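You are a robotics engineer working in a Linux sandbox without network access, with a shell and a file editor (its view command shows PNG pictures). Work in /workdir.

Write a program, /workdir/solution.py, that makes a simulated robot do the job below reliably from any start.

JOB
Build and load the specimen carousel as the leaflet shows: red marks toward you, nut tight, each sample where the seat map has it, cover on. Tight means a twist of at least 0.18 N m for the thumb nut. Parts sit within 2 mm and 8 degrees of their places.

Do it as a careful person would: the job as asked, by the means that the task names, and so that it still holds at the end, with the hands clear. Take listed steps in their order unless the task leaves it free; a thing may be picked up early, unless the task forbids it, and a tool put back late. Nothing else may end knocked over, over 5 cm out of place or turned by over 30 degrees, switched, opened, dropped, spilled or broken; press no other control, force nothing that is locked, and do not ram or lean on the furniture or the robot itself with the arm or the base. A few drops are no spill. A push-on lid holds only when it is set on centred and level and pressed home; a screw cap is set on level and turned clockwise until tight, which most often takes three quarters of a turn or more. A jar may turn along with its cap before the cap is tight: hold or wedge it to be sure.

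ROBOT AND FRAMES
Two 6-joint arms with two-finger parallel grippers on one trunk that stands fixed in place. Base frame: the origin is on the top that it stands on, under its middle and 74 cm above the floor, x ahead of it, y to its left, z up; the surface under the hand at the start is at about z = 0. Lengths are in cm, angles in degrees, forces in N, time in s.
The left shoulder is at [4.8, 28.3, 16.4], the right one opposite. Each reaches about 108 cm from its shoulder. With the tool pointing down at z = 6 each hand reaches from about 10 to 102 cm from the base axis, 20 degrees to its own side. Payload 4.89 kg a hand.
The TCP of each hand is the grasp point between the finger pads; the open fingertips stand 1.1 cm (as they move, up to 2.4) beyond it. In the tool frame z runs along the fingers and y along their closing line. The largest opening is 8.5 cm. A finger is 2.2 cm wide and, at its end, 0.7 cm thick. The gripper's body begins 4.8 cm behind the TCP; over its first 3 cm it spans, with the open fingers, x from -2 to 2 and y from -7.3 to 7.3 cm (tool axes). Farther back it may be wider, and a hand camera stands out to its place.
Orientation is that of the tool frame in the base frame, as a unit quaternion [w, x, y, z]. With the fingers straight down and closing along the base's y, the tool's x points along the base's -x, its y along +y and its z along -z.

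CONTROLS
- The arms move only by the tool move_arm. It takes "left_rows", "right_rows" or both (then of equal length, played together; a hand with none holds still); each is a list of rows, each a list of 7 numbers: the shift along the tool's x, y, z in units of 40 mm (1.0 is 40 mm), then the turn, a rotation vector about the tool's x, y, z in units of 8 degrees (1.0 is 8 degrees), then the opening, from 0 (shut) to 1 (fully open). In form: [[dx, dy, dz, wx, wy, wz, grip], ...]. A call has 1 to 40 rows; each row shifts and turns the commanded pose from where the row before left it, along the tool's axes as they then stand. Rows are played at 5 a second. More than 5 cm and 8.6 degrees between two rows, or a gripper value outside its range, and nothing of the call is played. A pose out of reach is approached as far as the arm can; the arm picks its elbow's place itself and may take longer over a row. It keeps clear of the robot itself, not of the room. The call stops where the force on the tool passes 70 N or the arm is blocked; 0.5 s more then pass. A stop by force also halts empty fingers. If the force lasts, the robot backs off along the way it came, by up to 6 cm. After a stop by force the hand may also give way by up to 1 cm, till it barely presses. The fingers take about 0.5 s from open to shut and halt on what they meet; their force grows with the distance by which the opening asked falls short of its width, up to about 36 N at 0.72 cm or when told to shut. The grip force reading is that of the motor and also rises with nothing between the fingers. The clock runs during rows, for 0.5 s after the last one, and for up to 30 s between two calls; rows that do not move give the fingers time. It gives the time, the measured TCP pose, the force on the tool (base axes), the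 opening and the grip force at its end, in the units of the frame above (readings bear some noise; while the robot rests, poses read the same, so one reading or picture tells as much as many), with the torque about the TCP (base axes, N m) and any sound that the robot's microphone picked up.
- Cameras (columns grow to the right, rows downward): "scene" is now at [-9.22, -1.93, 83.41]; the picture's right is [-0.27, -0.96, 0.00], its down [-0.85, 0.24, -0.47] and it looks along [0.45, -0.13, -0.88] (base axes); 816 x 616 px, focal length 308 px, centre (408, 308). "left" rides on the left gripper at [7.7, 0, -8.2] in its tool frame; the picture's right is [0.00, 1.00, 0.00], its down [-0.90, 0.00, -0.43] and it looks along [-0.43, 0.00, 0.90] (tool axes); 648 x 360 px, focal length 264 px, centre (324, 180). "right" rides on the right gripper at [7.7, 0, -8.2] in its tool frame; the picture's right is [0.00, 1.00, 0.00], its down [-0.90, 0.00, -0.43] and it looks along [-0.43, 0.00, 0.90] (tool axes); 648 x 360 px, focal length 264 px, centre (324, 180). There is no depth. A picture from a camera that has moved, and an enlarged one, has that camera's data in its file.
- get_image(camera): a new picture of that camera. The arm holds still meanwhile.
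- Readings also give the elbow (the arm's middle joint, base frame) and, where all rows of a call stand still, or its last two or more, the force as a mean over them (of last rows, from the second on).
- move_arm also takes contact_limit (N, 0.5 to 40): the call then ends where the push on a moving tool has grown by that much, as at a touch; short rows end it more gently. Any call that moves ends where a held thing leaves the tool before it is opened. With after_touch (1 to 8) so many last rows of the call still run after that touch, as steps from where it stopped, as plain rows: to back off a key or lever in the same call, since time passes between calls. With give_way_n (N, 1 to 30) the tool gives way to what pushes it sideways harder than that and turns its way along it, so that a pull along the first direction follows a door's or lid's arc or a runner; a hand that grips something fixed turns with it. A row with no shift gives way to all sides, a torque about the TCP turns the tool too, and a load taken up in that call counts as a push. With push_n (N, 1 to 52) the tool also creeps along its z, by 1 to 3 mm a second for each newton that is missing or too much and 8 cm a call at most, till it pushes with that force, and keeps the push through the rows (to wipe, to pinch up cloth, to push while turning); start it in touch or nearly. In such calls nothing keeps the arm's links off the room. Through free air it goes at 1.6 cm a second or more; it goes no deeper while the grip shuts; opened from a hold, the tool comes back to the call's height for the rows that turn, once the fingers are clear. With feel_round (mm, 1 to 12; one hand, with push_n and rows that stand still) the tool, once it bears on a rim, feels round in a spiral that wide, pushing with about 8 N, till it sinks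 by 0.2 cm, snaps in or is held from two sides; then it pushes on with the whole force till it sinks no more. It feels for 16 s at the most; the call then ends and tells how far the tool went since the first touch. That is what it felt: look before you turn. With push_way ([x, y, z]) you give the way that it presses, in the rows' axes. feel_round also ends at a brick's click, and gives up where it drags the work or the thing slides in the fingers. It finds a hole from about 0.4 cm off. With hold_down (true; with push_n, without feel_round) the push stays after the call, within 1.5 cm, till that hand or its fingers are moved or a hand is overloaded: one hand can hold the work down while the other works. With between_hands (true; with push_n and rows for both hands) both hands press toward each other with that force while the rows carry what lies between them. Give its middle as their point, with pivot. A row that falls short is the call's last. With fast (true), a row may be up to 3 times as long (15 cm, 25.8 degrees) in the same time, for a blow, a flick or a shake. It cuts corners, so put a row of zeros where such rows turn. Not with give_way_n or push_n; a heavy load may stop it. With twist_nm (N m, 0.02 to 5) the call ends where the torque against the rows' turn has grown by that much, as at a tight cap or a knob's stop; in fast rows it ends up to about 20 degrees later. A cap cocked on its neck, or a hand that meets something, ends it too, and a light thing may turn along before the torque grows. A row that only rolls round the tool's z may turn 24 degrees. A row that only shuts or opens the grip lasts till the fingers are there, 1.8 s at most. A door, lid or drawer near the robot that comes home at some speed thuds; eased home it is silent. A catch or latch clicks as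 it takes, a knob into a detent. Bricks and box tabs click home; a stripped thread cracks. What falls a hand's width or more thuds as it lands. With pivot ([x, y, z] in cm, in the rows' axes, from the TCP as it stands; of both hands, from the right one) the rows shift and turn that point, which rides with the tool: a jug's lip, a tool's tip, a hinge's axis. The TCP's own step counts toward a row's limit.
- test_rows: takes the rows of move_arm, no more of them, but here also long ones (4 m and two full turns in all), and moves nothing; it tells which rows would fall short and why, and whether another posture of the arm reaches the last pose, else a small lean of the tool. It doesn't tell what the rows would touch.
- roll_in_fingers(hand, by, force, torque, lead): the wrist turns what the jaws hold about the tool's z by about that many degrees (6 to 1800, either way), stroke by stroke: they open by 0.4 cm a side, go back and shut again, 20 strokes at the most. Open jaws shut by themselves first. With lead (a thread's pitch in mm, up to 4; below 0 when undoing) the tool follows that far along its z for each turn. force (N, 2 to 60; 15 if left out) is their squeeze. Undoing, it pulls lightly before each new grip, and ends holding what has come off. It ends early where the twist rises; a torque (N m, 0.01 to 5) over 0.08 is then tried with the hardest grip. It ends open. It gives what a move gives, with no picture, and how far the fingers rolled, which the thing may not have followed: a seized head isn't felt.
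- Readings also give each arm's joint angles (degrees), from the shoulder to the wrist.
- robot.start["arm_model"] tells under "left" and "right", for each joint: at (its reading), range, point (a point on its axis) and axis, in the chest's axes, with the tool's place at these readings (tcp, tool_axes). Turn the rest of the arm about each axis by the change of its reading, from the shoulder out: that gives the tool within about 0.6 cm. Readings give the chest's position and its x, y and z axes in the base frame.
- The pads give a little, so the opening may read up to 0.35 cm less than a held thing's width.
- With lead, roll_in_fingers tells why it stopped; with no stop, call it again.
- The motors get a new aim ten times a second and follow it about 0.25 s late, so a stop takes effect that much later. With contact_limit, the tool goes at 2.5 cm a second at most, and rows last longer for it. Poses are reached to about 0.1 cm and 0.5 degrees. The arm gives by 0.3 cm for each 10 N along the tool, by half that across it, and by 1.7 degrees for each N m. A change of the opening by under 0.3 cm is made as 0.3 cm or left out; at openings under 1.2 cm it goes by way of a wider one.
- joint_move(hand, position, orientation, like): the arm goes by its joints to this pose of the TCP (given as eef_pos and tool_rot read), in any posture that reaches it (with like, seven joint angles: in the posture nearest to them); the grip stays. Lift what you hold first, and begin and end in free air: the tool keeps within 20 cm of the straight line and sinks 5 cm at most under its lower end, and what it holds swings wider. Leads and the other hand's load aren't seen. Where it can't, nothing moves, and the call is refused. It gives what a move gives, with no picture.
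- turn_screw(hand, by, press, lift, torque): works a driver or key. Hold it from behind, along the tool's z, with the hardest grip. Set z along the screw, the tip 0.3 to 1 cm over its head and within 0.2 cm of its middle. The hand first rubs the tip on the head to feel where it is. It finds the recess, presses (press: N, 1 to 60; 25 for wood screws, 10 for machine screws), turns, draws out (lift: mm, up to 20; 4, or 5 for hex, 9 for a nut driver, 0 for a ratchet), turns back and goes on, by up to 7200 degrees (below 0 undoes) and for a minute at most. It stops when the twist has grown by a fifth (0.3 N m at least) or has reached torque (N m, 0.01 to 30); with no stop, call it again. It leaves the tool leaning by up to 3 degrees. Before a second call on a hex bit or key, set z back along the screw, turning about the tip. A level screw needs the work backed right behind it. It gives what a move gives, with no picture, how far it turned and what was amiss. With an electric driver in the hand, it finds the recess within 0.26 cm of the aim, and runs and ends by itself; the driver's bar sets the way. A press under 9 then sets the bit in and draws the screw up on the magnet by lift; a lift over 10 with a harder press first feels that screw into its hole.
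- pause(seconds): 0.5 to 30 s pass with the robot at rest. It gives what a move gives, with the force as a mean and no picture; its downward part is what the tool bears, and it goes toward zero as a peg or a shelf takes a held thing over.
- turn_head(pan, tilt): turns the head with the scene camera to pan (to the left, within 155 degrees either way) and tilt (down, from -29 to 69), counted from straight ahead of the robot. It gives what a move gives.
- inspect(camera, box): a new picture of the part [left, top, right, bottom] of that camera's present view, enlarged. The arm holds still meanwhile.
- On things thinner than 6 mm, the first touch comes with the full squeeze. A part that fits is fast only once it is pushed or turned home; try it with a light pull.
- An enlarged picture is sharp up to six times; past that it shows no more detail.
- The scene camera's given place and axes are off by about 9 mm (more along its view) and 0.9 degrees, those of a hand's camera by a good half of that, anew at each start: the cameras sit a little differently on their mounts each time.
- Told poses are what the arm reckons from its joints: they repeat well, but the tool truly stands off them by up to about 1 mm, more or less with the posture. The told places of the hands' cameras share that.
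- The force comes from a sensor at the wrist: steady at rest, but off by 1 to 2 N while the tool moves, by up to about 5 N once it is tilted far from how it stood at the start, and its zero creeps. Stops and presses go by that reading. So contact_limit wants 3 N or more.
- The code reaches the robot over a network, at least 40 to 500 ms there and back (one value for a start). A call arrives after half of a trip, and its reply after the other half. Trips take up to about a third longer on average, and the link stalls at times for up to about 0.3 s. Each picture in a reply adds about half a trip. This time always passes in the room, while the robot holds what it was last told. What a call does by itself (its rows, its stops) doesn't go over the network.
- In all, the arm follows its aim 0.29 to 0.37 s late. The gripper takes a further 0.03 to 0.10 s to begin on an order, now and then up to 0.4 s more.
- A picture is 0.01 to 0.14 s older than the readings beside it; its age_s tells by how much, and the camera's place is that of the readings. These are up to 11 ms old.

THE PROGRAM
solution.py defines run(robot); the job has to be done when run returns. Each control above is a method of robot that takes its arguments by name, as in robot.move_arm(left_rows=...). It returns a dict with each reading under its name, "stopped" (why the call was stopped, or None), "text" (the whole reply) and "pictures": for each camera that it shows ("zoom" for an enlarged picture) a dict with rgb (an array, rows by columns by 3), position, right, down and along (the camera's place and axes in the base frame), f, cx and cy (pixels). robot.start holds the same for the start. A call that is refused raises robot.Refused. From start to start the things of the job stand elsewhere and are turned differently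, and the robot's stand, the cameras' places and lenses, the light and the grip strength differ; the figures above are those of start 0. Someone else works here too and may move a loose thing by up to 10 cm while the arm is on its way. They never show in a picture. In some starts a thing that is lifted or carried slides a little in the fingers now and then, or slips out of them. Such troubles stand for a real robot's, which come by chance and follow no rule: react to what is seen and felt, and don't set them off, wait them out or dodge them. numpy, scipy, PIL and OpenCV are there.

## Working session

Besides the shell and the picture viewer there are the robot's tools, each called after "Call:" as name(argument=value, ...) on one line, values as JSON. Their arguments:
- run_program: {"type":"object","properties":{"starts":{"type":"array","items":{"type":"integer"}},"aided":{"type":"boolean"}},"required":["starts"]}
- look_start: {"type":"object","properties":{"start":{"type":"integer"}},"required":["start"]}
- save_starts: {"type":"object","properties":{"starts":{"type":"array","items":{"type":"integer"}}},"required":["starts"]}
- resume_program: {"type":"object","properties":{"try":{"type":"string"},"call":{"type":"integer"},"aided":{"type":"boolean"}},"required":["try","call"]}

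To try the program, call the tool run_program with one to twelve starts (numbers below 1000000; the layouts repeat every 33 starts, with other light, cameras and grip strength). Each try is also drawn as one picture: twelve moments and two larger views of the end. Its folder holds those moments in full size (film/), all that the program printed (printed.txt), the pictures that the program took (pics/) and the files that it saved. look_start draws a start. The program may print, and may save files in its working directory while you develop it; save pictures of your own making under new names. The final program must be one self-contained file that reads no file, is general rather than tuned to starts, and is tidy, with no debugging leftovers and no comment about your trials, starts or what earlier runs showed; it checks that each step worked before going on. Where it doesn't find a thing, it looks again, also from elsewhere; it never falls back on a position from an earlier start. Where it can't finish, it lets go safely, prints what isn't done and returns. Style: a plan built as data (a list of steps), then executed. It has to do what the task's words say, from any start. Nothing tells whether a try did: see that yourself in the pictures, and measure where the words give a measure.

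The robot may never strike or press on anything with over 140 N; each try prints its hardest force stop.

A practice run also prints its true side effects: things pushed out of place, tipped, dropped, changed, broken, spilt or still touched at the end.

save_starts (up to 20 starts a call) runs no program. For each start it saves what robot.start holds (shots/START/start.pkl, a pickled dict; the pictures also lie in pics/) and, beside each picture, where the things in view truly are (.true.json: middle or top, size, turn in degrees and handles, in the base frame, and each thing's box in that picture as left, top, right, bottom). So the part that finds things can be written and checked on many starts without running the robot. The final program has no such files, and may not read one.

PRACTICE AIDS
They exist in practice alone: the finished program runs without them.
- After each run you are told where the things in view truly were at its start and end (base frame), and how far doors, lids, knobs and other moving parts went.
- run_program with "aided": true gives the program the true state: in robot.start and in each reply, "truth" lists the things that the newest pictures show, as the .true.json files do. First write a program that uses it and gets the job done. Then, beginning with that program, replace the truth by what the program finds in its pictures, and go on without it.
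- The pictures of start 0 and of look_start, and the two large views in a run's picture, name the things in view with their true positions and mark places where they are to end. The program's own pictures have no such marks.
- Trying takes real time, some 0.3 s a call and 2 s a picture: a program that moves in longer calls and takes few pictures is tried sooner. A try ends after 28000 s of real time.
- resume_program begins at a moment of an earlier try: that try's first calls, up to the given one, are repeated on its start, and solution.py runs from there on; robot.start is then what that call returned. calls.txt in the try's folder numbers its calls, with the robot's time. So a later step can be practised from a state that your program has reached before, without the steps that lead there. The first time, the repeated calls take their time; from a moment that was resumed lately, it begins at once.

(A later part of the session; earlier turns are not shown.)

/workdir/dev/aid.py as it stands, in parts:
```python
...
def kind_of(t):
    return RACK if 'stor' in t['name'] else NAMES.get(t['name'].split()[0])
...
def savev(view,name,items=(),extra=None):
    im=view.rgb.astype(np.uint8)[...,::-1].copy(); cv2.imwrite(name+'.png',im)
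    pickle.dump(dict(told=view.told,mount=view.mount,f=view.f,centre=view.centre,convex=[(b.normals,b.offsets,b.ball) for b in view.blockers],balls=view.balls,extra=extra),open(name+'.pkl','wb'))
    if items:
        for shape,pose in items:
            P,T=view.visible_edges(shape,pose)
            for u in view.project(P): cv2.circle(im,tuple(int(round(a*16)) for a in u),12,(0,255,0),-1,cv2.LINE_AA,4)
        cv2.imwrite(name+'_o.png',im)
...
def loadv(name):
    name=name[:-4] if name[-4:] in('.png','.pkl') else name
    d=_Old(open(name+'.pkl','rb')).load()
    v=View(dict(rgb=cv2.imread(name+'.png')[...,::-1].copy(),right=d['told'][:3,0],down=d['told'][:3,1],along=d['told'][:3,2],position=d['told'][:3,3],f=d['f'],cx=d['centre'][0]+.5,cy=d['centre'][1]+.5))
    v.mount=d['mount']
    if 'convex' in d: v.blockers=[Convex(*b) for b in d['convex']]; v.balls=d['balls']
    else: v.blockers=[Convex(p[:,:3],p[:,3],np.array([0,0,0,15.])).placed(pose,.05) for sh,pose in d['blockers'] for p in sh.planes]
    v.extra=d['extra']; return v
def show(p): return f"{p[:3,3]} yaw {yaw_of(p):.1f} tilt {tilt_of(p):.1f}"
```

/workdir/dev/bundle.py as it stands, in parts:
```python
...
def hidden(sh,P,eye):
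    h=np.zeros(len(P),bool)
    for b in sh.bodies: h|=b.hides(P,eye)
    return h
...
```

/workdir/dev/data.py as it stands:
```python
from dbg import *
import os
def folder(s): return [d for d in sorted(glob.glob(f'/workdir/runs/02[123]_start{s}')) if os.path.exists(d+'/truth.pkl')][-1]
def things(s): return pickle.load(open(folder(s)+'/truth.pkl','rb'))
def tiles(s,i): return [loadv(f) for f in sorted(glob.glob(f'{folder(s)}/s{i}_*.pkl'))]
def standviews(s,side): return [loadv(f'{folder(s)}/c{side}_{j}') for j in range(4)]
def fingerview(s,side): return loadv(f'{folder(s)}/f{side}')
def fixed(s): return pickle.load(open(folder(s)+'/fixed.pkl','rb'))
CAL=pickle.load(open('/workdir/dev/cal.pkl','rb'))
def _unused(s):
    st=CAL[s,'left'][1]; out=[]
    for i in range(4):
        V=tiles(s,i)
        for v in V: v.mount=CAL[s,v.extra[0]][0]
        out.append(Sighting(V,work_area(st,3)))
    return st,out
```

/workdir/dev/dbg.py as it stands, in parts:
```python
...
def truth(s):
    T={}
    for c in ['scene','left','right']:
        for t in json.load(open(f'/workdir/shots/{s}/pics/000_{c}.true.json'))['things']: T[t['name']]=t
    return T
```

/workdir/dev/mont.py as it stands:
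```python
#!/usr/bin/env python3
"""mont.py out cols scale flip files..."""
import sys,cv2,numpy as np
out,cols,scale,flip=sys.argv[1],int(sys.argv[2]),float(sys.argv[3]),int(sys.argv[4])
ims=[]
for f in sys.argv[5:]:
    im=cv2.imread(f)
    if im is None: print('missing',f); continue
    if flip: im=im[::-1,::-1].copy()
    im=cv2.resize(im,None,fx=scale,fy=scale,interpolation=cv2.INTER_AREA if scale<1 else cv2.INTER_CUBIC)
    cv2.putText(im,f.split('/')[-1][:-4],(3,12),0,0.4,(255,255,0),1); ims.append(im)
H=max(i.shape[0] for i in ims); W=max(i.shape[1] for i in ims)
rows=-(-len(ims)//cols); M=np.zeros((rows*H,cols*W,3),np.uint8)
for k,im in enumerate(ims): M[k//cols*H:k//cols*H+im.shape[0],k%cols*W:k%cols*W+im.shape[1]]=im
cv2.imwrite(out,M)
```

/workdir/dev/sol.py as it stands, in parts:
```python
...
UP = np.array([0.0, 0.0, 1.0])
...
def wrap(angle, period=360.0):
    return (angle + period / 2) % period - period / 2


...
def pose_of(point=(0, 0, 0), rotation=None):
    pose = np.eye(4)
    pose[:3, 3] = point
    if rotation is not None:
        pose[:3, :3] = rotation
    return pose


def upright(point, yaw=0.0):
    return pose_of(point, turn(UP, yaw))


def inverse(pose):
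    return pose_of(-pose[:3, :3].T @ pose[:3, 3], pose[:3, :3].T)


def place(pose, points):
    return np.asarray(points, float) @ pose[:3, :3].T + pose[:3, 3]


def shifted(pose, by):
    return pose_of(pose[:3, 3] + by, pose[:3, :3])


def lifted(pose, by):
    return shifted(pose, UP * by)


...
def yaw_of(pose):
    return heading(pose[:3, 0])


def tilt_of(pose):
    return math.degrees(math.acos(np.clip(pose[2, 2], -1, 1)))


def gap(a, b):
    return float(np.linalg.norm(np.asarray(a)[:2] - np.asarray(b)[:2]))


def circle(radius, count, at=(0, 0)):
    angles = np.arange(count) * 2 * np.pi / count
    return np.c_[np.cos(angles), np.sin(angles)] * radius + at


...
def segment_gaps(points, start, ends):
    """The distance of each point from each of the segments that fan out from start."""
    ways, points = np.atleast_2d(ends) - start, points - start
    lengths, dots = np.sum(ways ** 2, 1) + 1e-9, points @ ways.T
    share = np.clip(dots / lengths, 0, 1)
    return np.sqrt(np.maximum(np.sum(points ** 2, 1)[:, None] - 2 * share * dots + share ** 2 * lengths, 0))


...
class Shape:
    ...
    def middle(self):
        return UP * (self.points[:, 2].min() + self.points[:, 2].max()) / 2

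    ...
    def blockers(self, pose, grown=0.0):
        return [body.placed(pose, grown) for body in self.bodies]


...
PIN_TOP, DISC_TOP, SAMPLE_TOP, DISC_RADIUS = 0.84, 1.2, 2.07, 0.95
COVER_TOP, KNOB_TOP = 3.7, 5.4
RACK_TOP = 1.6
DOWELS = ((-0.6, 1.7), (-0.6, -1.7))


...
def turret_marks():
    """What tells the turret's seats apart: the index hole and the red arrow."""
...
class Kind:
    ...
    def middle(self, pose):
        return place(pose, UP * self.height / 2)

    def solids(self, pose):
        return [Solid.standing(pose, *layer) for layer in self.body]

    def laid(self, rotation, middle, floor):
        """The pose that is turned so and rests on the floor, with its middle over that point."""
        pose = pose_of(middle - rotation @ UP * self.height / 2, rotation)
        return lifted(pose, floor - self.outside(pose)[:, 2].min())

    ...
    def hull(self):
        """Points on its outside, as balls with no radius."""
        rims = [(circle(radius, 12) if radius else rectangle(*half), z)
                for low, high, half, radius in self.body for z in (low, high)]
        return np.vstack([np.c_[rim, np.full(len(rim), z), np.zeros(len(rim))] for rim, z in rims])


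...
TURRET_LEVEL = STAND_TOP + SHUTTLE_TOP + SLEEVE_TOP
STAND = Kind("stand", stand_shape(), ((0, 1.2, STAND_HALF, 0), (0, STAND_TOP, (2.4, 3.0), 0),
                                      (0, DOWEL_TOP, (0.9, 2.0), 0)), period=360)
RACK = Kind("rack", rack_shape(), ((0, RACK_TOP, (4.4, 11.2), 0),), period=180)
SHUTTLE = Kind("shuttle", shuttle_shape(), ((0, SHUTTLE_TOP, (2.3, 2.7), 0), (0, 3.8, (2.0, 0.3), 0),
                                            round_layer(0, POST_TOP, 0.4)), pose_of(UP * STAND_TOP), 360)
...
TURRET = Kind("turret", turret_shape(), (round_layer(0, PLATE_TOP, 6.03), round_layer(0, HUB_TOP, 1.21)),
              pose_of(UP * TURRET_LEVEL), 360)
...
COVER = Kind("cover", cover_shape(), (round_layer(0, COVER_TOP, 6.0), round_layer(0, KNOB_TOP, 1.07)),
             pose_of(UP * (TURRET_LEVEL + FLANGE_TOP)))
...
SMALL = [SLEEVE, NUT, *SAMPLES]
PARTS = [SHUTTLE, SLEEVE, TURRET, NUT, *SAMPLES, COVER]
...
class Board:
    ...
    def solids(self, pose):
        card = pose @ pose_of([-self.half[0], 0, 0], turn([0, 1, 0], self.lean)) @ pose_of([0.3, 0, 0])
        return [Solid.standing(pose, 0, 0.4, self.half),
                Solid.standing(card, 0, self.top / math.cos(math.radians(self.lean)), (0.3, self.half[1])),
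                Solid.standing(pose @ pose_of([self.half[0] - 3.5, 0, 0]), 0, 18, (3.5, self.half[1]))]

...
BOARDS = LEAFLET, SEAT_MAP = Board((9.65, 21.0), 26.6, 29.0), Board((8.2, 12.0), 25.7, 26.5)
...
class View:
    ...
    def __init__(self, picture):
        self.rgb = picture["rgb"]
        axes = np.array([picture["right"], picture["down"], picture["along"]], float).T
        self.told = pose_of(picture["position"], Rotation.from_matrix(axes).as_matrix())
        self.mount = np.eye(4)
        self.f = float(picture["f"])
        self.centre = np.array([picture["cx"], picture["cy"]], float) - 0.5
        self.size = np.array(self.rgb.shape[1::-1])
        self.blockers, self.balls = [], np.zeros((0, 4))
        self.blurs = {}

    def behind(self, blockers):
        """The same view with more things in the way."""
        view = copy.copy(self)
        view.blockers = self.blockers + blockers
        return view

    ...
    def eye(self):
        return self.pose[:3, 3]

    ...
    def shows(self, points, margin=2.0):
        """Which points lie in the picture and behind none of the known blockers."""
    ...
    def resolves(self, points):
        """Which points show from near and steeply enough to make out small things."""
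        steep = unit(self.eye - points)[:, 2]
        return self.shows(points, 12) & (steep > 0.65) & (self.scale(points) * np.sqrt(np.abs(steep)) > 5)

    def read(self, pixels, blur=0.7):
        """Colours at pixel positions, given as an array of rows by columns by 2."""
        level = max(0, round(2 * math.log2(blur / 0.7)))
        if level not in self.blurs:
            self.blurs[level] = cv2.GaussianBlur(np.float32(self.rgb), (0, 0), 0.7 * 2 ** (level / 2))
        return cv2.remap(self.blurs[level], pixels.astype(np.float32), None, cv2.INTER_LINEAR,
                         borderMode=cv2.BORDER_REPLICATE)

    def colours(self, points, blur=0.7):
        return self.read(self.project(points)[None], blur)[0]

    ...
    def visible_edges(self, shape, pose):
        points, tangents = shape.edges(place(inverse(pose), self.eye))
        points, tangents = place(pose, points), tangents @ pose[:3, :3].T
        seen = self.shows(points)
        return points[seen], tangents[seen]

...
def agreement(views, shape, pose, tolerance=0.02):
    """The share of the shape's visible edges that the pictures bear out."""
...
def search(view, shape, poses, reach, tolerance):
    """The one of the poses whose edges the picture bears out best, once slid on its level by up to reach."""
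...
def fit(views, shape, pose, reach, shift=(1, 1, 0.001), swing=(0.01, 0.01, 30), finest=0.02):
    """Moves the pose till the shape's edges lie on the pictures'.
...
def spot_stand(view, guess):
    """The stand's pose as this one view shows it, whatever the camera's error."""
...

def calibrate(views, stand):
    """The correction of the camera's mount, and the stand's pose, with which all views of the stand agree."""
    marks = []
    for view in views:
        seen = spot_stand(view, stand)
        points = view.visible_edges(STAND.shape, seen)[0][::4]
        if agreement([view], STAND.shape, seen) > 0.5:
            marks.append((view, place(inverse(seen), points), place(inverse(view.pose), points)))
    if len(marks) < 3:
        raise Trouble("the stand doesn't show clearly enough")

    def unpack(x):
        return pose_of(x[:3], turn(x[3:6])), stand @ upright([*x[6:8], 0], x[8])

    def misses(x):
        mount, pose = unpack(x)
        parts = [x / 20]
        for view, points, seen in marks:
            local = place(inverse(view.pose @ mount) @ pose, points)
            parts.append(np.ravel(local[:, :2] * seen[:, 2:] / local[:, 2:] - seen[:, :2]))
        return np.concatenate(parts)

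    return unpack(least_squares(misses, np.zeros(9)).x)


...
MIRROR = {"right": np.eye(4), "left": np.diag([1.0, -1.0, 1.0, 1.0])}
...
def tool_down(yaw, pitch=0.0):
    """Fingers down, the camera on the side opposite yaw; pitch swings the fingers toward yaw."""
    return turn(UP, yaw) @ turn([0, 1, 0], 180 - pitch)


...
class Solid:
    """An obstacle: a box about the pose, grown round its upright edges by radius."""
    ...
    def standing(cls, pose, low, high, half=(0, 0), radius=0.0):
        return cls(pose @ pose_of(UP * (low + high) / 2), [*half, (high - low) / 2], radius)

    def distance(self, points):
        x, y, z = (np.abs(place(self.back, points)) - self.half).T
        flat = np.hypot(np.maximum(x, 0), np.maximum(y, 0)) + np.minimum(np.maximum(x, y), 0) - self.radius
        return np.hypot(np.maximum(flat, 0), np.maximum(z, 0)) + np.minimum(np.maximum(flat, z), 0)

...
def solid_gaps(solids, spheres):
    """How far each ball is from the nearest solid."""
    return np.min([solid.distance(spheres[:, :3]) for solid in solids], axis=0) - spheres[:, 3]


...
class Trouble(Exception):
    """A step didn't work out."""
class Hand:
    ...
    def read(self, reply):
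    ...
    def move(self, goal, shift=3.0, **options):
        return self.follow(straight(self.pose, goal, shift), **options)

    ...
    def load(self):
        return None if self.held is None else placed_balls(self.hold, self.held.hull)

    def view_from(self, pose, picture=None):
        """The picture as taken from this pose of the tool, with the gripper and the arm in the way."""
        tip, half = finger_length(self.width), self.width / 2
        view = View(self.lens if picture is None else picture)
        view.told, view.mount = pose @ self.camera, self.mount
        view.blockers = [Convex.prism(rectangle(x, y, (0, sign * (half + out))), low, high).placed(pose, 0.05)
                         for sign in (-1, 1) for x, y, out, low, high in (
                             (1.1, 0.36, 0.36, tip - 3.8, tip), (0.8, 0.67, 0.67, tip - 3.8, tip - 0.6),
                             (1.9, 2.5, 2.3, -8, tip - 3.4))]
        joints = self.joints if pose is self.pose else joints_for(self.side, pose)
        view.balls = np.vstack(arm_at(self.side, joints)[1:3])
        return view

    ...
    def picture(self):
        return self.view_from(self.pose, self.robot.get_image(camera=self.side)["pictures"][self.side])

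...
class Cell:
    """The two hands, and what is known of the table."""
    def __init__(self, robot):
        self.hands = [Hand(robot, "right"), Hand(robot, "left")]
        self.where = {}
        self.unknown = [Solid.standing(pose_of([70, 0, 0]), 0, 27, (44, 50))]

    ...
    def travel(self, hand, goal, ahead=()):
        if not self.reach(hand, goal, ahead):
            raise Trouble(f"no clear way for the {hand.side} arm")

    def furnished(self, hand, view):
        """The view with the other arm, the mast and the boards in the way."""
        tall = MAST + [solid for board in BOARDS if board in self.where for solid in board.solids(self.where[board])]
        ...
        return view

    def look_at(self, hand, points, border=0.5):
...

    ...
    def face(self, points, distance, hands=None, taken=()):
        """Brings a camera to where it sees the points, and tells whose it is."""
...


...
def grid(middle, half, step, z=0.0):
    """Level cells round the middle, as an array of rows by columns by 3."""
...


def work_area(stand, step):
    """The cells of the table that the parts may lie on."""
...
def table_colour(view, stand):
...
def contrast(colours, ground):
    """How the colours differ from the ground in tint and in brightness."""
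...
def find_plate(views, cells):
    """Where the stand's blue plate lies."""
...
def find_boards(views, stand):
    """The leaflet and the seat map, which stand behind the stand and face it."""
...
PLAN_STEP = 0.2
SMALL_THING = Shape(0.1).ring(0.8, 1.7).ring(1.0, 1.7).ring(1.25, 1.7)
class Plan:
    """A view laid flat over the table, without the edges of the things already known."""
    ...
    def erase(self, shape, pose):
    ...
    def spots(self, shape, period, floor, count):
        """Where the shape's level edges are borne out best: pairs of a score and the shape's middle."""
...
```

```bash
cd /workdir && cat > src/70_find.py <<'EOF'
# ---------------------------------------------------------------- finding the things

LARGE = [RACK, COVER, TURRET, SHUTTLE]
CLEAR_FIT = 0.42
TURRET_MARKS = turret_marks()


def is_flat(pose):
    return abs(pose[2, 2]) > 0.985


def settle(view, kind, pose, reach=0.15, rise=0.001):
    """The pose fitted to the view; rise is how far its height may be off."""
    swing = (0.01, 0.01, 15 if kind.period else 0.01) if is_flat(pose) else (15, 15, 15)
    return fit([view], kind.shape, pose, reach, (1, 1, rise), swing)


def floor_at(cell, point, kind):
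    """The height of what lies under the point, and whether that has holes for a sample's pin."""
    tops = [(solid.pose[2, 3] + solid.half[2], thing in (RACK, TURRET))
            for thing, pose in cell.where.items() if thing in (STAND, *LARGE) and thing is not kind
            for solid in thing.solids(pose) if solid.distance(np.array([[*point[:2], solid.pose[2, 3]]]))[0] < 0]
    return max(tops, default=(0.0, False))


def on_floor(cell, view, kind, pose):
    """The pose moved along the line of sight to the floor that suits its apparent size best."""
    free = settle(view, kind, pose, rise=0.7)
    sight, foot = kind.middle(free) - view.eye, kind.outside(free)[:, 2].min()
    options = []
    for level, holed in {floor_at(cell, view.eye + sight * share, kind) for share in np.linspace(0.6, 1.3, 36)}:
        for sunk in (0.0, 0.8) if holed and kind.is_sample and tilt_of(free) < 5 else (0.0,):
            slid = shifted(free, sight * (level - sunk - foot) / sight[2])
            supported = abs(floor_at(cell, kind.middle(slid), kind)[0] - level) < 0.05
            options.append((abs(level - sunk - foot) + 0.8 * (not supported) - 0.3 * sunk, slid))
    return settle(view, kind, min(options, key=lambda option: option[0])[1], 0.08)


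def recognise(cell, view, kind, point, reach):
    """The pose in which the view shows such a thing near the point, and how well the view bears that out."""
    floor = max(0.0, point[2] - kind.height / 2)
    poses = [kind.laid(rotation, point, floor) for rotation in kind.rests]
    pose = search(view, kind.shape, poses, reach, 0.06 if kind in SMALL else 0.1)
    pose = on_floor(cell, view, kind, pose) if kind in SMALL else settle(view, kind, pose, 0.3)
    if kind is TURRET:
        pose = max((pose @ upright((0, 0, 0), yaw) for yaw in range(0, 360, 36)),
                   key=lambda turned: agreement([view], TURRET_MARKS, turned, 0.04))
    return pose, agreement([view], kind.shape, pose, 0.03)


def colour_of(view, kind, pose):
    """The colour of a small thing's top, or of a sample's crystal; None where that is hidden."""
    rings = ((0.45, SAMPLE_TOP), (0.45, SAMPLE_TOP - 0.4)) if kind.is_sample else ((0.8, kind.height),)
    points = place(pose, np.vstack([np.c_[circle(radius, 16), np.full(16, z)] for radius, z in rings]))
    shown = view.behind(kind.shape.blockers(pose, 0.08)[:2] * kind.is_sample).shows(points)
    return np.median(view.colours(points[shown], 1.5), axis=0) if shown.sum() >= 6 else None


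def colour_misfit(colour, kind):
    if colour is None:
        return 0.5
    tint, shade = contrast(colour, np.array(kind.colour, float))
    return float(np.hypot(np.linalg.norm(tint) / 0.5, shade / 1.2))


class Finding:
    """A small thing in a view: for each kind that it might be, its pose and how badly it would fit."""

    def __init__(self, cell, view, kinds, point, reach):
        shapes = {kind.shape: kind for kind in kinds}
        fits = {shape: recognise(cell, view, kind, point, reach) for shape, kind in shapes.items()}
        best = max(fits, key=lambda shape: fits[shape][1])
        pose, self.clarity = fits[best]
        self.middle = shapes[best].middle(pose)
        colour = colour_of(view, shapes[best], pose)
        self.poses = {kind: fits[kind.shape][0] for kind in kinds}
        self.misfits = {kind: 3 * (self.clarity - fits[kind.shape][1]) + 3 * max(0.0, 0.6 - self.clarity)
                        + colour_misfit(colour if colour is None else colour / view.cast, kind) for kind in kinds}


def name_findings(findings, kinds):
    """The poses of the kinds, with each finding taken for one kind at most."""
    misfits = np.array([[finding.misfits[kind] for finding in findings] for kind in kinds]).reshape(len(kinds), len(findings))
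    return {kinds[row]: findings[column].poses[kinds[row]]
            for row, column in zip(*linear_sum_assignment(np.minimum(misfits, 1.6))) if misfits[row, column] < 1.6}


def sight_large(cell, hand, plan, kinds):
    for kind in kinds:
        (score, point), = plan.spots(kind.shape, 180 * (kind in (RACK, SHUTTLE)), 0.0, 1)
        outside = kind.hull[:, :3] + point * [1, 1, 0]
        if score > 0.27 and plan.view.shows(outside).mean() > 0.6:
            view = cell.look_at(hand, grid(point, [kind.radius] * 2, kind.radius, point[2]).reshape(-1, 3))
            pose, clarity = recognise(cell, view, kind, point, 0.8)
            if clarity > CLEAR_FIT:
                cell.where[kind] = pose
                plan.erase(kind.shape, pose)


def sight_small(cell, hand, plan, kinds, findings):
    """Enlarges whatever small thing the plan shows anew, and adds it to the findings."""
    view = plan.view
    floors = [0.0] + [TURRET_LEVEL] * (TURRET in cell.mounted)
    for score, point in sorted((spot for floor in floors for spot in plan.spots(SMALL_THING, 0, floor, 14)),
                               key=lambda spot: -spot[0]):
        known = [kind.middle(pose) for kind, pose in cell.where.items() if kind in SMALL]
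        known = np.array([view.eye + 99 * UP, *known, *(finding.middle for finding in findings)])
        beside = segment_gaps(known, view.eye, 1.5 * point - 0.5 * view.eye).min() < 1.5
        if score > 0.2 and not beside and view.resolves(point + np.c_[circle(1.2, 6), np.zeros(6)]).all():
            finding = Finding(cell, cell.look_at(hand, point, 2.0), kinds, point - 0.6 * UP, 1.2)
            if finding.clarity > CLEAR_FIT and cdist([finding.middle], known).min() > 1.4:
                findings.append(finding)


def explore(cell, wanted, around, spread):
    """Looks over the table from place after place, the likeliest first, till every wanted thing is found."""
    stand = cell.where[STAND]
    area = work_area(stand, 2).reshape(-1, 3) + UP
    area = area[solid_gaps(cell.solids(), np.c_[area + 2 * UP, np.zeros(len(area))] + [0, 0, 4.5, 0]) > 0]
    belief = (1 + np.sum(((area - around)[:, :2] / spread) ** 2, 1)) ** -2.0
    nearness = np.exp(-0.5 * (cdist(area, area) / 14) ** 2)
    small = [kind for kind in wanted if kind in SMALL]
    dice, findings, eyes = np.random.default_rng(0), [], []
    for _ in range(20):
        patch = belief * nearness[np.argmax(nearness @ belief)]
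        points = area[dice.choice(len(area), 120, p=patch / patch.sum())]
        hand = cell.face(points, 34, taken=[eye for eye in eyes if gap(eye, points.mean(0)) < 25])
        view = cell.furnished(hand, hand.picture())
        plan = Plan(view, work_area(stand, PLAN_STEP))
        for kind in set(cell.where) - set(BOARDS):
            plan.erase(kind.shape, cell.where[kind])
        sight_large(cell, hand, plan, [kind for kind in LARGE if kind in wanted and kind not in cell.where])
        if small:
            sight_small(cell, hand, plan, small, findings)
        named = name_findings(findings, small)
        if all(kind in cell.where or kind in named for kind in wanted):
            cell.where.update(named)
            return
        eyes.append(view.eye)
        belief *= np.where(view.resolves(area), 0.08, 1 - 0.4 * patch / patch.max())
    cell.where.update(name_findings(findings, small))
    raise Trouble("not to be found: " + ", ".join(kind.name for kind in wanted if kind not in cell.where))
EOF
cat > src/75_survey.py <<'EOF'
# ---------------------------------------------------------------- getting to know the table

LOOKOUTS = [([50, -22, 50], 90), ([35, -22, 50], 90), ([65, -22, 45], 90)]
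SURVEY_OPENING = 2.0


def find_stand(cell):
    """Looks down from high up with both hands till the stand is found; gives each hand's whole and enlarged view."""
    for hand in cell.hands:
        hand.opening = SURVEY_OPENING
        hand.move(lifted(hand.pose, max(1.0, 40 - hand.pose[2, 3])), 4.4)
    for point, yaw in LOOKOUTS:
        for hand in cell.hands:
            mirror = MIRROR[hand.side]
            cell.travel(hand, mirror @ pose_of(point, tool_down(yaw, -8)) @ mirror)
        wholes = [cell.furnished(hand, hand.picture()) for hand in cell.hands]
        rough = find_plate(wholes, grid((50, 0), (45, 40), 0.5))
        views = [cell.look_at(hand, STAND.outside(rough), 1.5) for hand in cell.hands]
        fits = [(view, spot_stand(view, rough @ upright((0, 0, 0), flip))) for view in views for flip in (0, 180)]
        view, pose = max(fits, key=lambda entry: agreement(entry[:1], STAND.shape, entry[1]))
        if agreement([view], STAND.shape, pose) > 0.55:
            cell.where[STAND] = upright(pose[:3, 3] * [1, 1, 0], yaw_of(pose))
            return wholes, views
    raise Trouble("the stand isn't to be seen")


def calibrate_camera(cell, hand, far_view):
    """Finds how the hand's camera sits on its mount, and its colour cast, from views of the stand."""
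    marks, views, sights, eyes = STAND.outside(cell.where[STAND]), [far_view], [], []
    while views or len(eyes) < 7:
        if not views:
            cell.face(marks, 21, [hand], eyes[-3:])
            views.append(cell.look_at(hand, marks, 1.5))
            eyes.append(views[0].eye)
        view = views.pop()
        seen = spot_stand(view, cell.where[STAND])
        if agreement([view], STAND.shape, seen) > 0.55:
            sights.append((view, seen))
        if len(sights) == 4:
            hand.mount[:], cell.where[STAND] = calibrate(sights, cell.where[STAND])
            table = table_colour(hand.picture(), cell.where[STAND])
            hand.cast[:] = np.exp(contrast(table, TABLE_COLOUR)[0])
            return
    raise Trouble("the stand doesn't show clearly enough")


def survey(cell):
    wholes, far_views = find_stand(cell)
    cell.where.update(find_boards(wholes, cell.where[STAND]))
    cell.unknown = [Solid.standing(np.eye(4), 0, 6, (200, 200))]
    for hand, view in zip(cell.hands, far_views):
        calibrate_camera(cell, hand, view)
    cell.where.update(find_boards(wholes, cell.where[STAND]))
    explore(cell, [RACK, *PARTS], cell.where[STAND][:3, 3], (32, 60))
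    cell.unknown = []
EOF
python3 - <<'EOF'
f='/workdir/src/30_view.py'; s=open(f).read()
a=s.index('def calibrate('); b=s.index('    def unpack(')
s=s[:a]+'''def calibrate(sights, stand):
    """The camera's mount and the stand's pose that agree with all sights: pairs of a view and the stand as it shows it."""
    marks = []
    for view, seen in sights:
        points = view.visible_edges(STAND.shape, seen)[0][::4]
        marks.append((view, place(inverse(seen), points), place(inverse(view.pose), points)))

'''+s[b:]
s=s.replace("        self.mount = np.eye(4)\n","        self.mount, self.cast = np.eye(4), np.ones(3)\n")
open(f,'w').write(s)
f='/workdir/src/50_hand.py'; s=open(f).read()
s=s.replace("        self.mount = np.eye(4)\n","        self.mount, self.cast = np.eye(4), np.ones(3)\n").replace("view.told, view.mount = pose @ self.camera, self.mount","view.told, view.mount, view.cast = pose @ self.camera, self.mount, self.cast")
open(f,'w').write(s)
f='/workdir/src/55_cell.py'; s=open(f).read()
s=s.replace("        self.where = {}\n","        self.where, self.mounted = {}, []\n")
open(f,'w').write(s)
f='/workdir/src/20_shapes.py'; s=open(f).read()
s=s.replace("RACK_TOP = 1.6\n","RACK_TOP = 1.6\nTABLE_COLOUR = np.array([160.0, 145.0, 112.0])\n")
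open(f,'w').write(s)
f='/workdir/dev/aid.py'; s=open(f).read()
s=s.replace("pickle.dump(dict(told=view.told,","pickle.dump(dict(cast=view.cast,told=view.told,").replace("    v.mount=d['mount']\n","    v.mount=d['mount']; v.cast=d.get('cast',np.ones(3))\n")
s+='''
def hook(owner,name,after):
    """calls after(result,*args) after each call of owner.name"""
    f=getattr(owner,name)
    def g(*a,**k):
        r=f(*a,**k); after(r,*a,**k); return r
    setattr(owner,name,g)
'''
open(f,'w').write(s)
EOF
cat > solution.py <<'EOF'
import sys; sys.path.insert(0,'/workdir/dev')
from aid import *
import sol
def run(robot):
    C=Cell(robot); n=[0]; t0=time.process_time()
    def found(r,f,cell,view,kinds,point,reach):
        n[0]+=1; savev(view,f'z{n[0]:02d}',extra=dict(point=point,middle=f.middle,clarity=f.clarity,misfits={k.name:m for k,m in f.misfits.items()},poses={k.name:m for k,m in f.poses.items()}))
    hook(sol.Finding,'__init__',found)
    def planned(r,p,view,cells): n[0]+=1; savev(view,f'w{n[0]:02d}')
    hook(sol.Plan,'__init__',planned)
    def rec(r,cell,view,kind,point,reach):
        if kind not in SMALL: n[0]+=1; savev(view,f'b{n[0]:02d}',extra=dict(kind=kind.name,point=point,pose=r[0],clarity=r[1]))
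    hook(sol,'recognise',rec)
    try: survey(C)
    except Trouble as e: print('TROUBLE',e)
    pickle.dump({getattr(k,'name',None) or ('leaflet' if k is LEAFLET else 'seat map'):p for k,p in C.where.items()},open('where.pkl','wb'))
    print('cpu %.0f'%(time.process_time()-t0))
EOF
python3 dev/build.py; python3 -c "
import sys; sys.path.insert(0,'dev'); import sol"
```

```text
(no output)
```

Call:
run_program(starts=[23,3])

```text
start 23: the program ran to its end; ended at 121 s after 75 calls; force stops 0; side effects: none; picture: runs/024_start23/film.png
truly, at the start (base frame, cm): stage shuttle middle [23.2, -18.5, 2.8], turned 164.0 degrees; height sleeve middle [35.2, -0.3, 0.6], turned 142.0 degrees; stub turret middle [21.2, -38.6, 1.0], turned -180.0 degrees; beam current cup middle [31.1, -17.3, 1.0], turned 160.0 degrees; alumina sample middle [39.5, -13.7, 1.0], turned -134.0 degrees; malachite sample middle [12.4, -3.2, 1.0], turned -145.0 degrees; sulphur sample middle [33.8, 16.8, 0.8], turned 120.0 degrees; graphite sample middle [37.3, -6.8, 1.0], turned -43.0 degrees; rhodonite sample middle [12.2, -9.9, 1.0], turned 33.0 degrees; azurite sample middle [21.1, -2.0, 2.0], turned 40.0 degrees; carnelian sample middle [21.9, 2.7, 0.8], turned 27.0 degrees; fluorite sample middle [11.4, 10.2, 1.0], turned 96.0 degrees; dust cover middle [41.1, 17.3, 2.7], turned 99.0 degrees; thumb nut middle [33.1, -22.2, 0.6], turned 178.0 degrees; seat map middle [58.7, 21.6, 12.8], turned -90.0 degrees; leaflet middle [55.2, -22.3, 13.3], turned -84.0 degrees
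truly, at the end (base frame, cm): stage shuttle middle [23.2, -18.5, 2.8], turned 164.0 degrees; height sleeve middle [35.2, -0.3, 0.6], turned 142.0 degrees; stub turret middle [21.2, -38.6, 1.0], turned -180.0 degrees; beam current cup middle [31.1, -17.3, 1.0], turned 160.0 degrees; garnet sample middle [20.4, 32.8, 1.0], turned 36.0 degrees; alumina sample middle [39.5, -13.7, 1.0], turned -134.0 degrees; malachite sample middle [12.4, -3.2, 1.0], turned -145.0 degrees; sulphur sample middle [33.8, 16.8, 0.8], turned 120.0 degrees; graphite sample middle [37.3, -6.8, 1.0], turned -43.0 degrees; rhodonite sample middle [12.2, -9.9, 1.0], turned 33.0 degrees; azurite sample middle [21.1, -2.0, 2.0], turned 40.0 degrees; carnelian sample middle [21.9, 2.7, 0.8], turned 27.0 degrees; fluorite sample middle [11.4, 10.2, 1.0], turned 96.0 degrees; dust cover middle [41.1, 17.3, 2.7], turned 99.0 degrees; thumb nut middle [33.1, -22.2, 0.6], turned 178.0 degrees; leaflet middle [55.2, -22.3, 13.3], turned -84.0 degrees
cpu 51

start 3: the program ran to its end; ended at 134 s after 70 calls; force stops 0; side effects: none; picture: runs/024_start3/film.png
truly, at the start (base frame, cm): stage shuttle middle [60.4, 29.8, 2.8], turned 164.0 degrees; height sleeve middle [93.4, 12.6, 0.6], turned -56.0 degrees; stub turret middle [81.7, 36.2, 1.0], turned -12.0 degrees; beam current cup middle [69.4, 16.8, 1.0], turned 132.0 degrees; garnet sample middle [63.9, -22.4, 1.0], turned -125.0 degrees; alumina sample middle [76.0, 13.8, 1.0], turned 31.0 degrees; malachite sample middle [88.2, -6.7, 1.0], turned -120.0 degrees; sulphur sample middle [55.0, -25.4, 1.0], turned -138.0 degrees; graphite sample middle [86.7, -1.6, 1.0], turned 46.0 degrees; rhodonite sample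 middle [93.9, -6.9, 1.0], turned -71.0 degrees; azurite sample middle [82.1, 2.5, 1.0], turned -145.0 degrees; carnelian sample middle [63.7, -1.2, 1.0], turned 120.0 degrees; fluorite sample middle [75.1, -37.3, 1.0], turned 86.0 degrees; dust cover middle [60.0, -12.5, 2.7], turned 90.0 degrees; thumb nut middle [61.8, 16.9, 0.6], turned -25.0 degrees; leaflet middle [45.1, 16.5, 13.3], turned 92.0 degrees
truly, at the end (base frame, cm): stage shuttle middle [60.4, 29.8, 2.8], turned 164.0 degrees; height sleeve middle [93.4, 12.6, 0.6], turned -56.0 degrees; stub turret middle [81.7, 36.2, 1.0], turned -12.0 degrees; beam current cup middle [69.4, 16.8, 1.0], turned 132.0 degrees; garnet sample middle [63.9, -22.4, 1.0], turned -125.0 degrees; alumina sample middle [76.0, 13.8, 1.0], turned 31.0 degrees; malachite sample middle [88.2, -6.7, 1.0], turned -120.0 degrees; sulphur sample middle [55.0, -25.4, 1.0], turned -138.0 degrees; graphite sample middle [86.7, -1.6, 1.0], turned 46.0 degrees; rhodonite sample middle [93.9, -6.9, 1.0], turned -71.0 degrees; azurite sample middle [82.1, 2.5, 1.0], turned -145.0 degrees; carnelian sample middle [63.7, -1.2, 1.0], turned 120.0 degrees; fluorite sample middle [75.1, -37.3, 1.0], turned 86.0 degrees; dust cover middle [60.0, -12.5, 2.7], turned 90.0 degrees; thumb nut middle [61.8, 16.9, 0.6], turned -25.0 degrees; seat map middle [42.3, -26.6, 12.8], turned 86.0 degrees
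cpu 45
```

```bash
cd /workdir
cat > dev/chk.py <<'EOF'
from data import *
for d in sorted(glob.glob(f'/workdir/runs/{sys.argv[1]}_start*')):
    s=int(d.split('start')[1])%33; W=pickle.load(open(d+'/where.pkl','rb')); bad=[]; E=[]
    for n,t in things(s).items():
        k=kind_of(t)
        if k is None:
            nm=t['name']
            if nm=='leaflet' and s in (3,13) and t['centre'][0]>60: continue
            p=W[nm]; e=gap(p[:3,3],t['centre']); y=wrap(yaw_of(p)-t['yaw']-90,180)
            if e>1 or abs(y)>3: bad.append(f'{nm} {e:.1f} {y:.0f}')
            continue
        if k.name not in W: bad.append('MISSING '+k.name); continue
        p=W[k.name]; e=np.linalg.norm(k.middle(p)-t['centre']); E.append(e); y=wrap(yaw_of(p)-t['yaw']-90,k.period) if k in LARGE and k.period else 0
        if e>.35 or abs(tilt_of(p)-t['tilt'])>8 or abs(y)>3: bad.append(f"{k.name} {(k.middle(p)-t['centre']).round(1)} tilt {tilt_of(p):.0f}/{t['tilt']} yaw {y:.0f}")
    print(d[-7:],'views',len(glob.glob(d+'/w*.png')),'zooms',len(glob.glob(d+'/z*.png')),len(glob.glob(d+'/b*.png')),'med %.2f'%np.median(E),bad,open(d+'/printed.txt').read().strip().replace('\n','|')[-200:])
EOF
python3 dev/chk.py 024; python3 dev/mont.py /tmp/m0.png 3 1 0 runs/024_start*/w*.png
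```

```text
start23 views 6 zooms 20 5 med 0.12 ['leaflet 29.5 6'] cpu 51
_start3 views 6 zooms 16 4 med 0.09 [] cpu 45
```

View /tmp/m0.png

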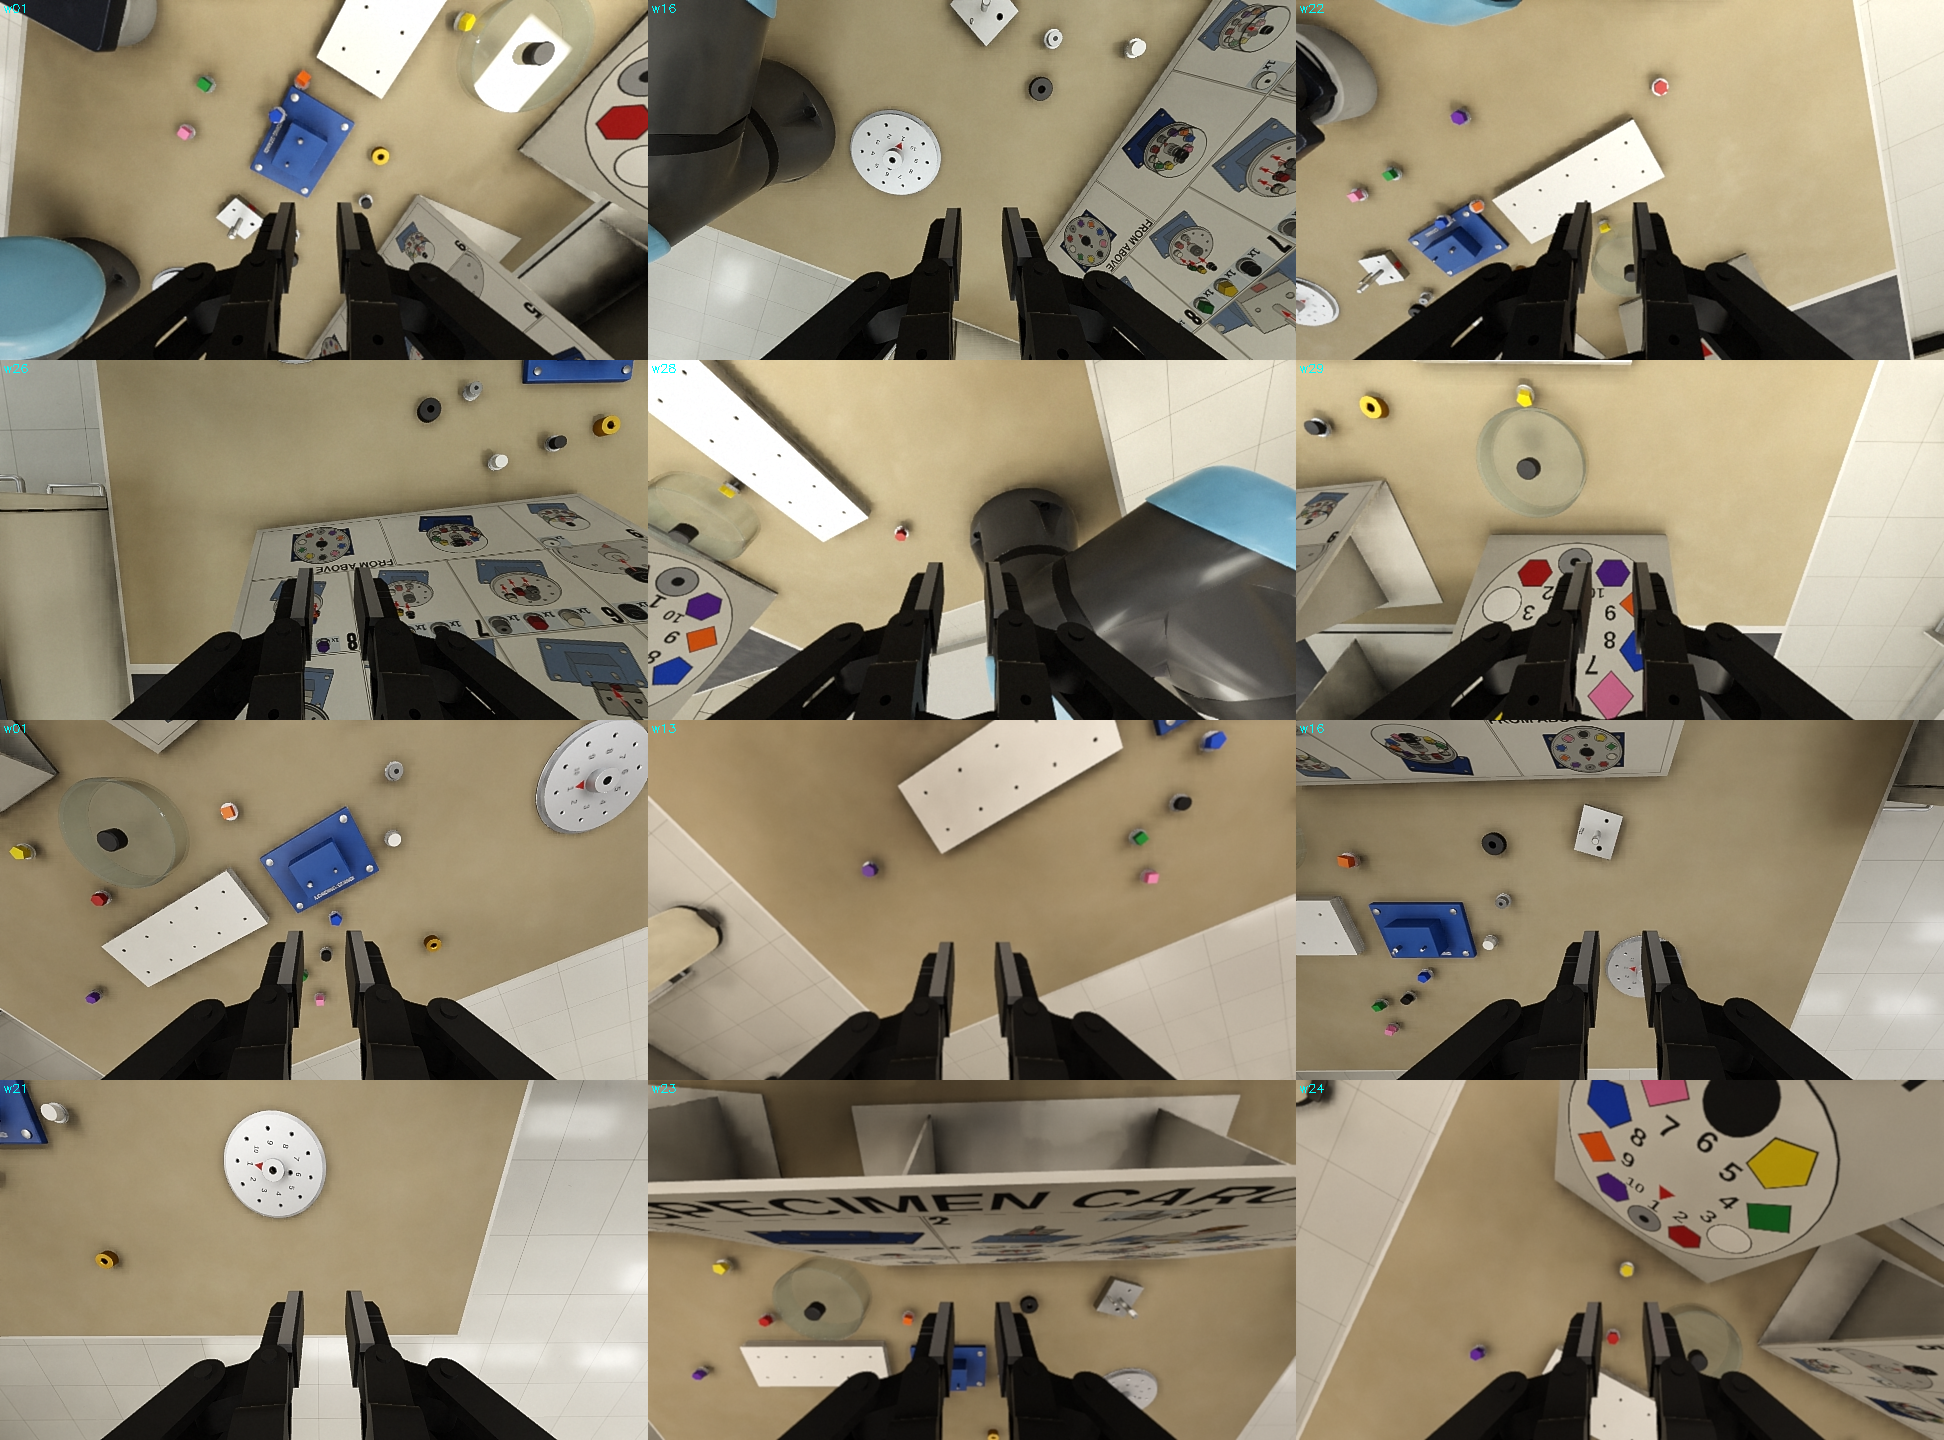

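```bash
cd /workdir && cat > /tmp/a.py <<'EOF'
import sys; sys.path.insert(0,'/workdir/dev')
from data import *
for s in range(33):
    print(s,[(n[:7],t['centre'][:2],t['yaw']) for n,t in things(s).items() if t['name'] in('leaflet','seat map')],CAL[s,'left'][1][:2,3].round(1))
W=pickle.load(open('/workdir/runs/024_start23/where.pkl','rb')); print(show(W['leaflet']))
EOF
python3 /tmp/a.py | sed "s/'//g"
```

```text
0 [(seat ma, [57.4, 24.4], -93.0), (leaflet, [57.4, -14.5], -90.0)] [25.5 -4.5]
1 [(leaflet, [57.4, -19.5], -90.0), (seat ma, [57.5, 17.8], -90.0)] [25.5 -9.5]
2 [(seat ma, [58.5, 17.7], -89.0), (leaflet, [57.4, -19.5], -90.0)] [25.5 -9.5]
3 [(leaflet, [45.1, 16.5], 92.0), (seat ma, [42.3, -26.6], 86.0)] [74.5  4.5]
4 [(leaflet, [57.4, -4.5], -90.0), (seat ma, [55.6, 33.2], -76.0), (leaflet, [78.6, 5.5], 90.0)] [25.5  5.5]
5 [(leaflet, [57.4, -19.5], -90.0), (seat ma, [56.4, 20.4], -91.0)] [25.5 -9.5]
6 [(leaflet, [56.2, -11.7], -89.0), (seat ma, [58.5, 27.8], -91.0)] [25.6  0.4]
7 [(seat ma, [58.0, 21.3], -93.0), (leaflet, [56.0, -15.0], -91.0)] [25.5 -4.5]
8 [(leaflet, [57.7, -13.9], -90.0), (seat ma, [57.0, 27.7], -98.0)] [25.5 -4.5]
9 [(seat ma, [57.0, 25.6], -89.0), (leaflet, [57.4, -14.5], -90.0)] [25.5 -4.5]
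10 [(leaflet, [56.4, -17.9], -89.0), (leaflet, [78.6, -4.5], 90.0), (seat ma, [57.4, 21.5], -90.0)] [25.5 -4.6]
11 [(leaflet, [57.4, -19.5], -90.0), (seat ma, [49.6, 23.9], -87.0)] [25.5 -9.5]
12 [(seat ma, [55.9, 21.0], -90.0), (leaflet, [57.4, -19.5], -90.0)] [25.5 -9.5]
13 [(leaflet, [43.5, 14.7], 88.0), (seat ma, [43.0, -20.7], 92.0)] [74.6  4.5]
14 [(seat ma, [53.2, 20.1], -89.0), (leaflet, [48.7, -23.2], -90.0), (leaflet, [73.6, -9.5], 90.0)] [20.4 -9.5]
15 [(seat ma, [57.7, 34.5], -90.0), (leaflet, [57.7, -3.2], -90.0)] [25.5  5.5]
16 [(leaflet, [52.2, -12.6], -89.0), (seat ma, [52.6, 25.0], -83.0)] [20.5  0.5]
17 [(seat ma, [56.8, 26.4], -87.0), (leaflet, [57.5, -9.3], -91.0), (leaflet, [78.6, 0.5], 90.0)] [25.5  0.5]
18 [(seat ma, [58.1, 20.1], -87.0), (leaflet, [56.3, -25.5], -88.0)] [25.5 -9.5]
19 [(leaflet, [55.4, -22.3], -92.0), (leaflet, [78.6, -4.5], 90.0), (seat ma, [57.6, 22.5], -83.0)] [25.5 -4.5]
20 [(leaflet, [51.8, -18.5], -88.0), (seat ma, [51.8, 19.6], -91.0)] [20.5 -4.6]
21 [(leaflet, [57.4, -9.5], -90.0), (seat ma, [56.3, 28.8], -90.0)] [25.5  0.5]
22 [(leaflet, [57.4, -14.5], -90.0), (leaflet, [78.6, -4.5], 90.0), (seat ma, [57.1, 21.3], -85.0)] [25.4 -4.5]
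23 [(seat ma, [58.7, 21.6], -90.0), (leaflet, [55.2, -22.3], -84.0), (leaflet, [78.6, -4.5], 90.0)] [25.6 -4.5]
24 [(seat ma, [58.0, 21.4], -89.0), (leaflet, [57.4, -14.5], -90.0)] [25.5 -4.5]
25 [(leaflet, [52.4, -19.5], -90.0), (leaflet, [73.6, -9.5], 90.0), (seat ma, [54.0, 21.7], -89.0)] [20.5 -9.5]
26 [(leaflet, [56.1, -20.6], -90.0), (seat ma, [58.1, 21.1], -93.0)] [25.5 -9.5]
27 [(leaflet, [57.4, -14.5], -90.0), (seat ma, [57.7, 25.4], -87.0)] [25.5 -4.5]
28 [(leaflet, [52.4, -19.5], -90.0), (seat ma, [52.6, 17.1], -90.0)] [20.5 -9.4]
29 [(leaflet, [52.4, -19.5], -90.0), (seat ma, [53.6, 16.7], -89.0)] [20.5 -9.6]
30 [(seat ma, [52.3, 20.2], -92.0), (leaflet, [52.4, -19.5], -90.0)] [20.5 -9.4]
31 [(seat ma, [56.4, 17.3], -91.0), (leaflet, [54.4, -18.4], -89.0)] [25.5 -4.5]
32 [(leaflet, [57.3, -15.7], -89.0), (seat ma, [57.5, 19.6], -91.0)] [25.4 -4.5]
[ 55.021 -22.278   0.   ] yaw 6.4 tilt 0.0
```

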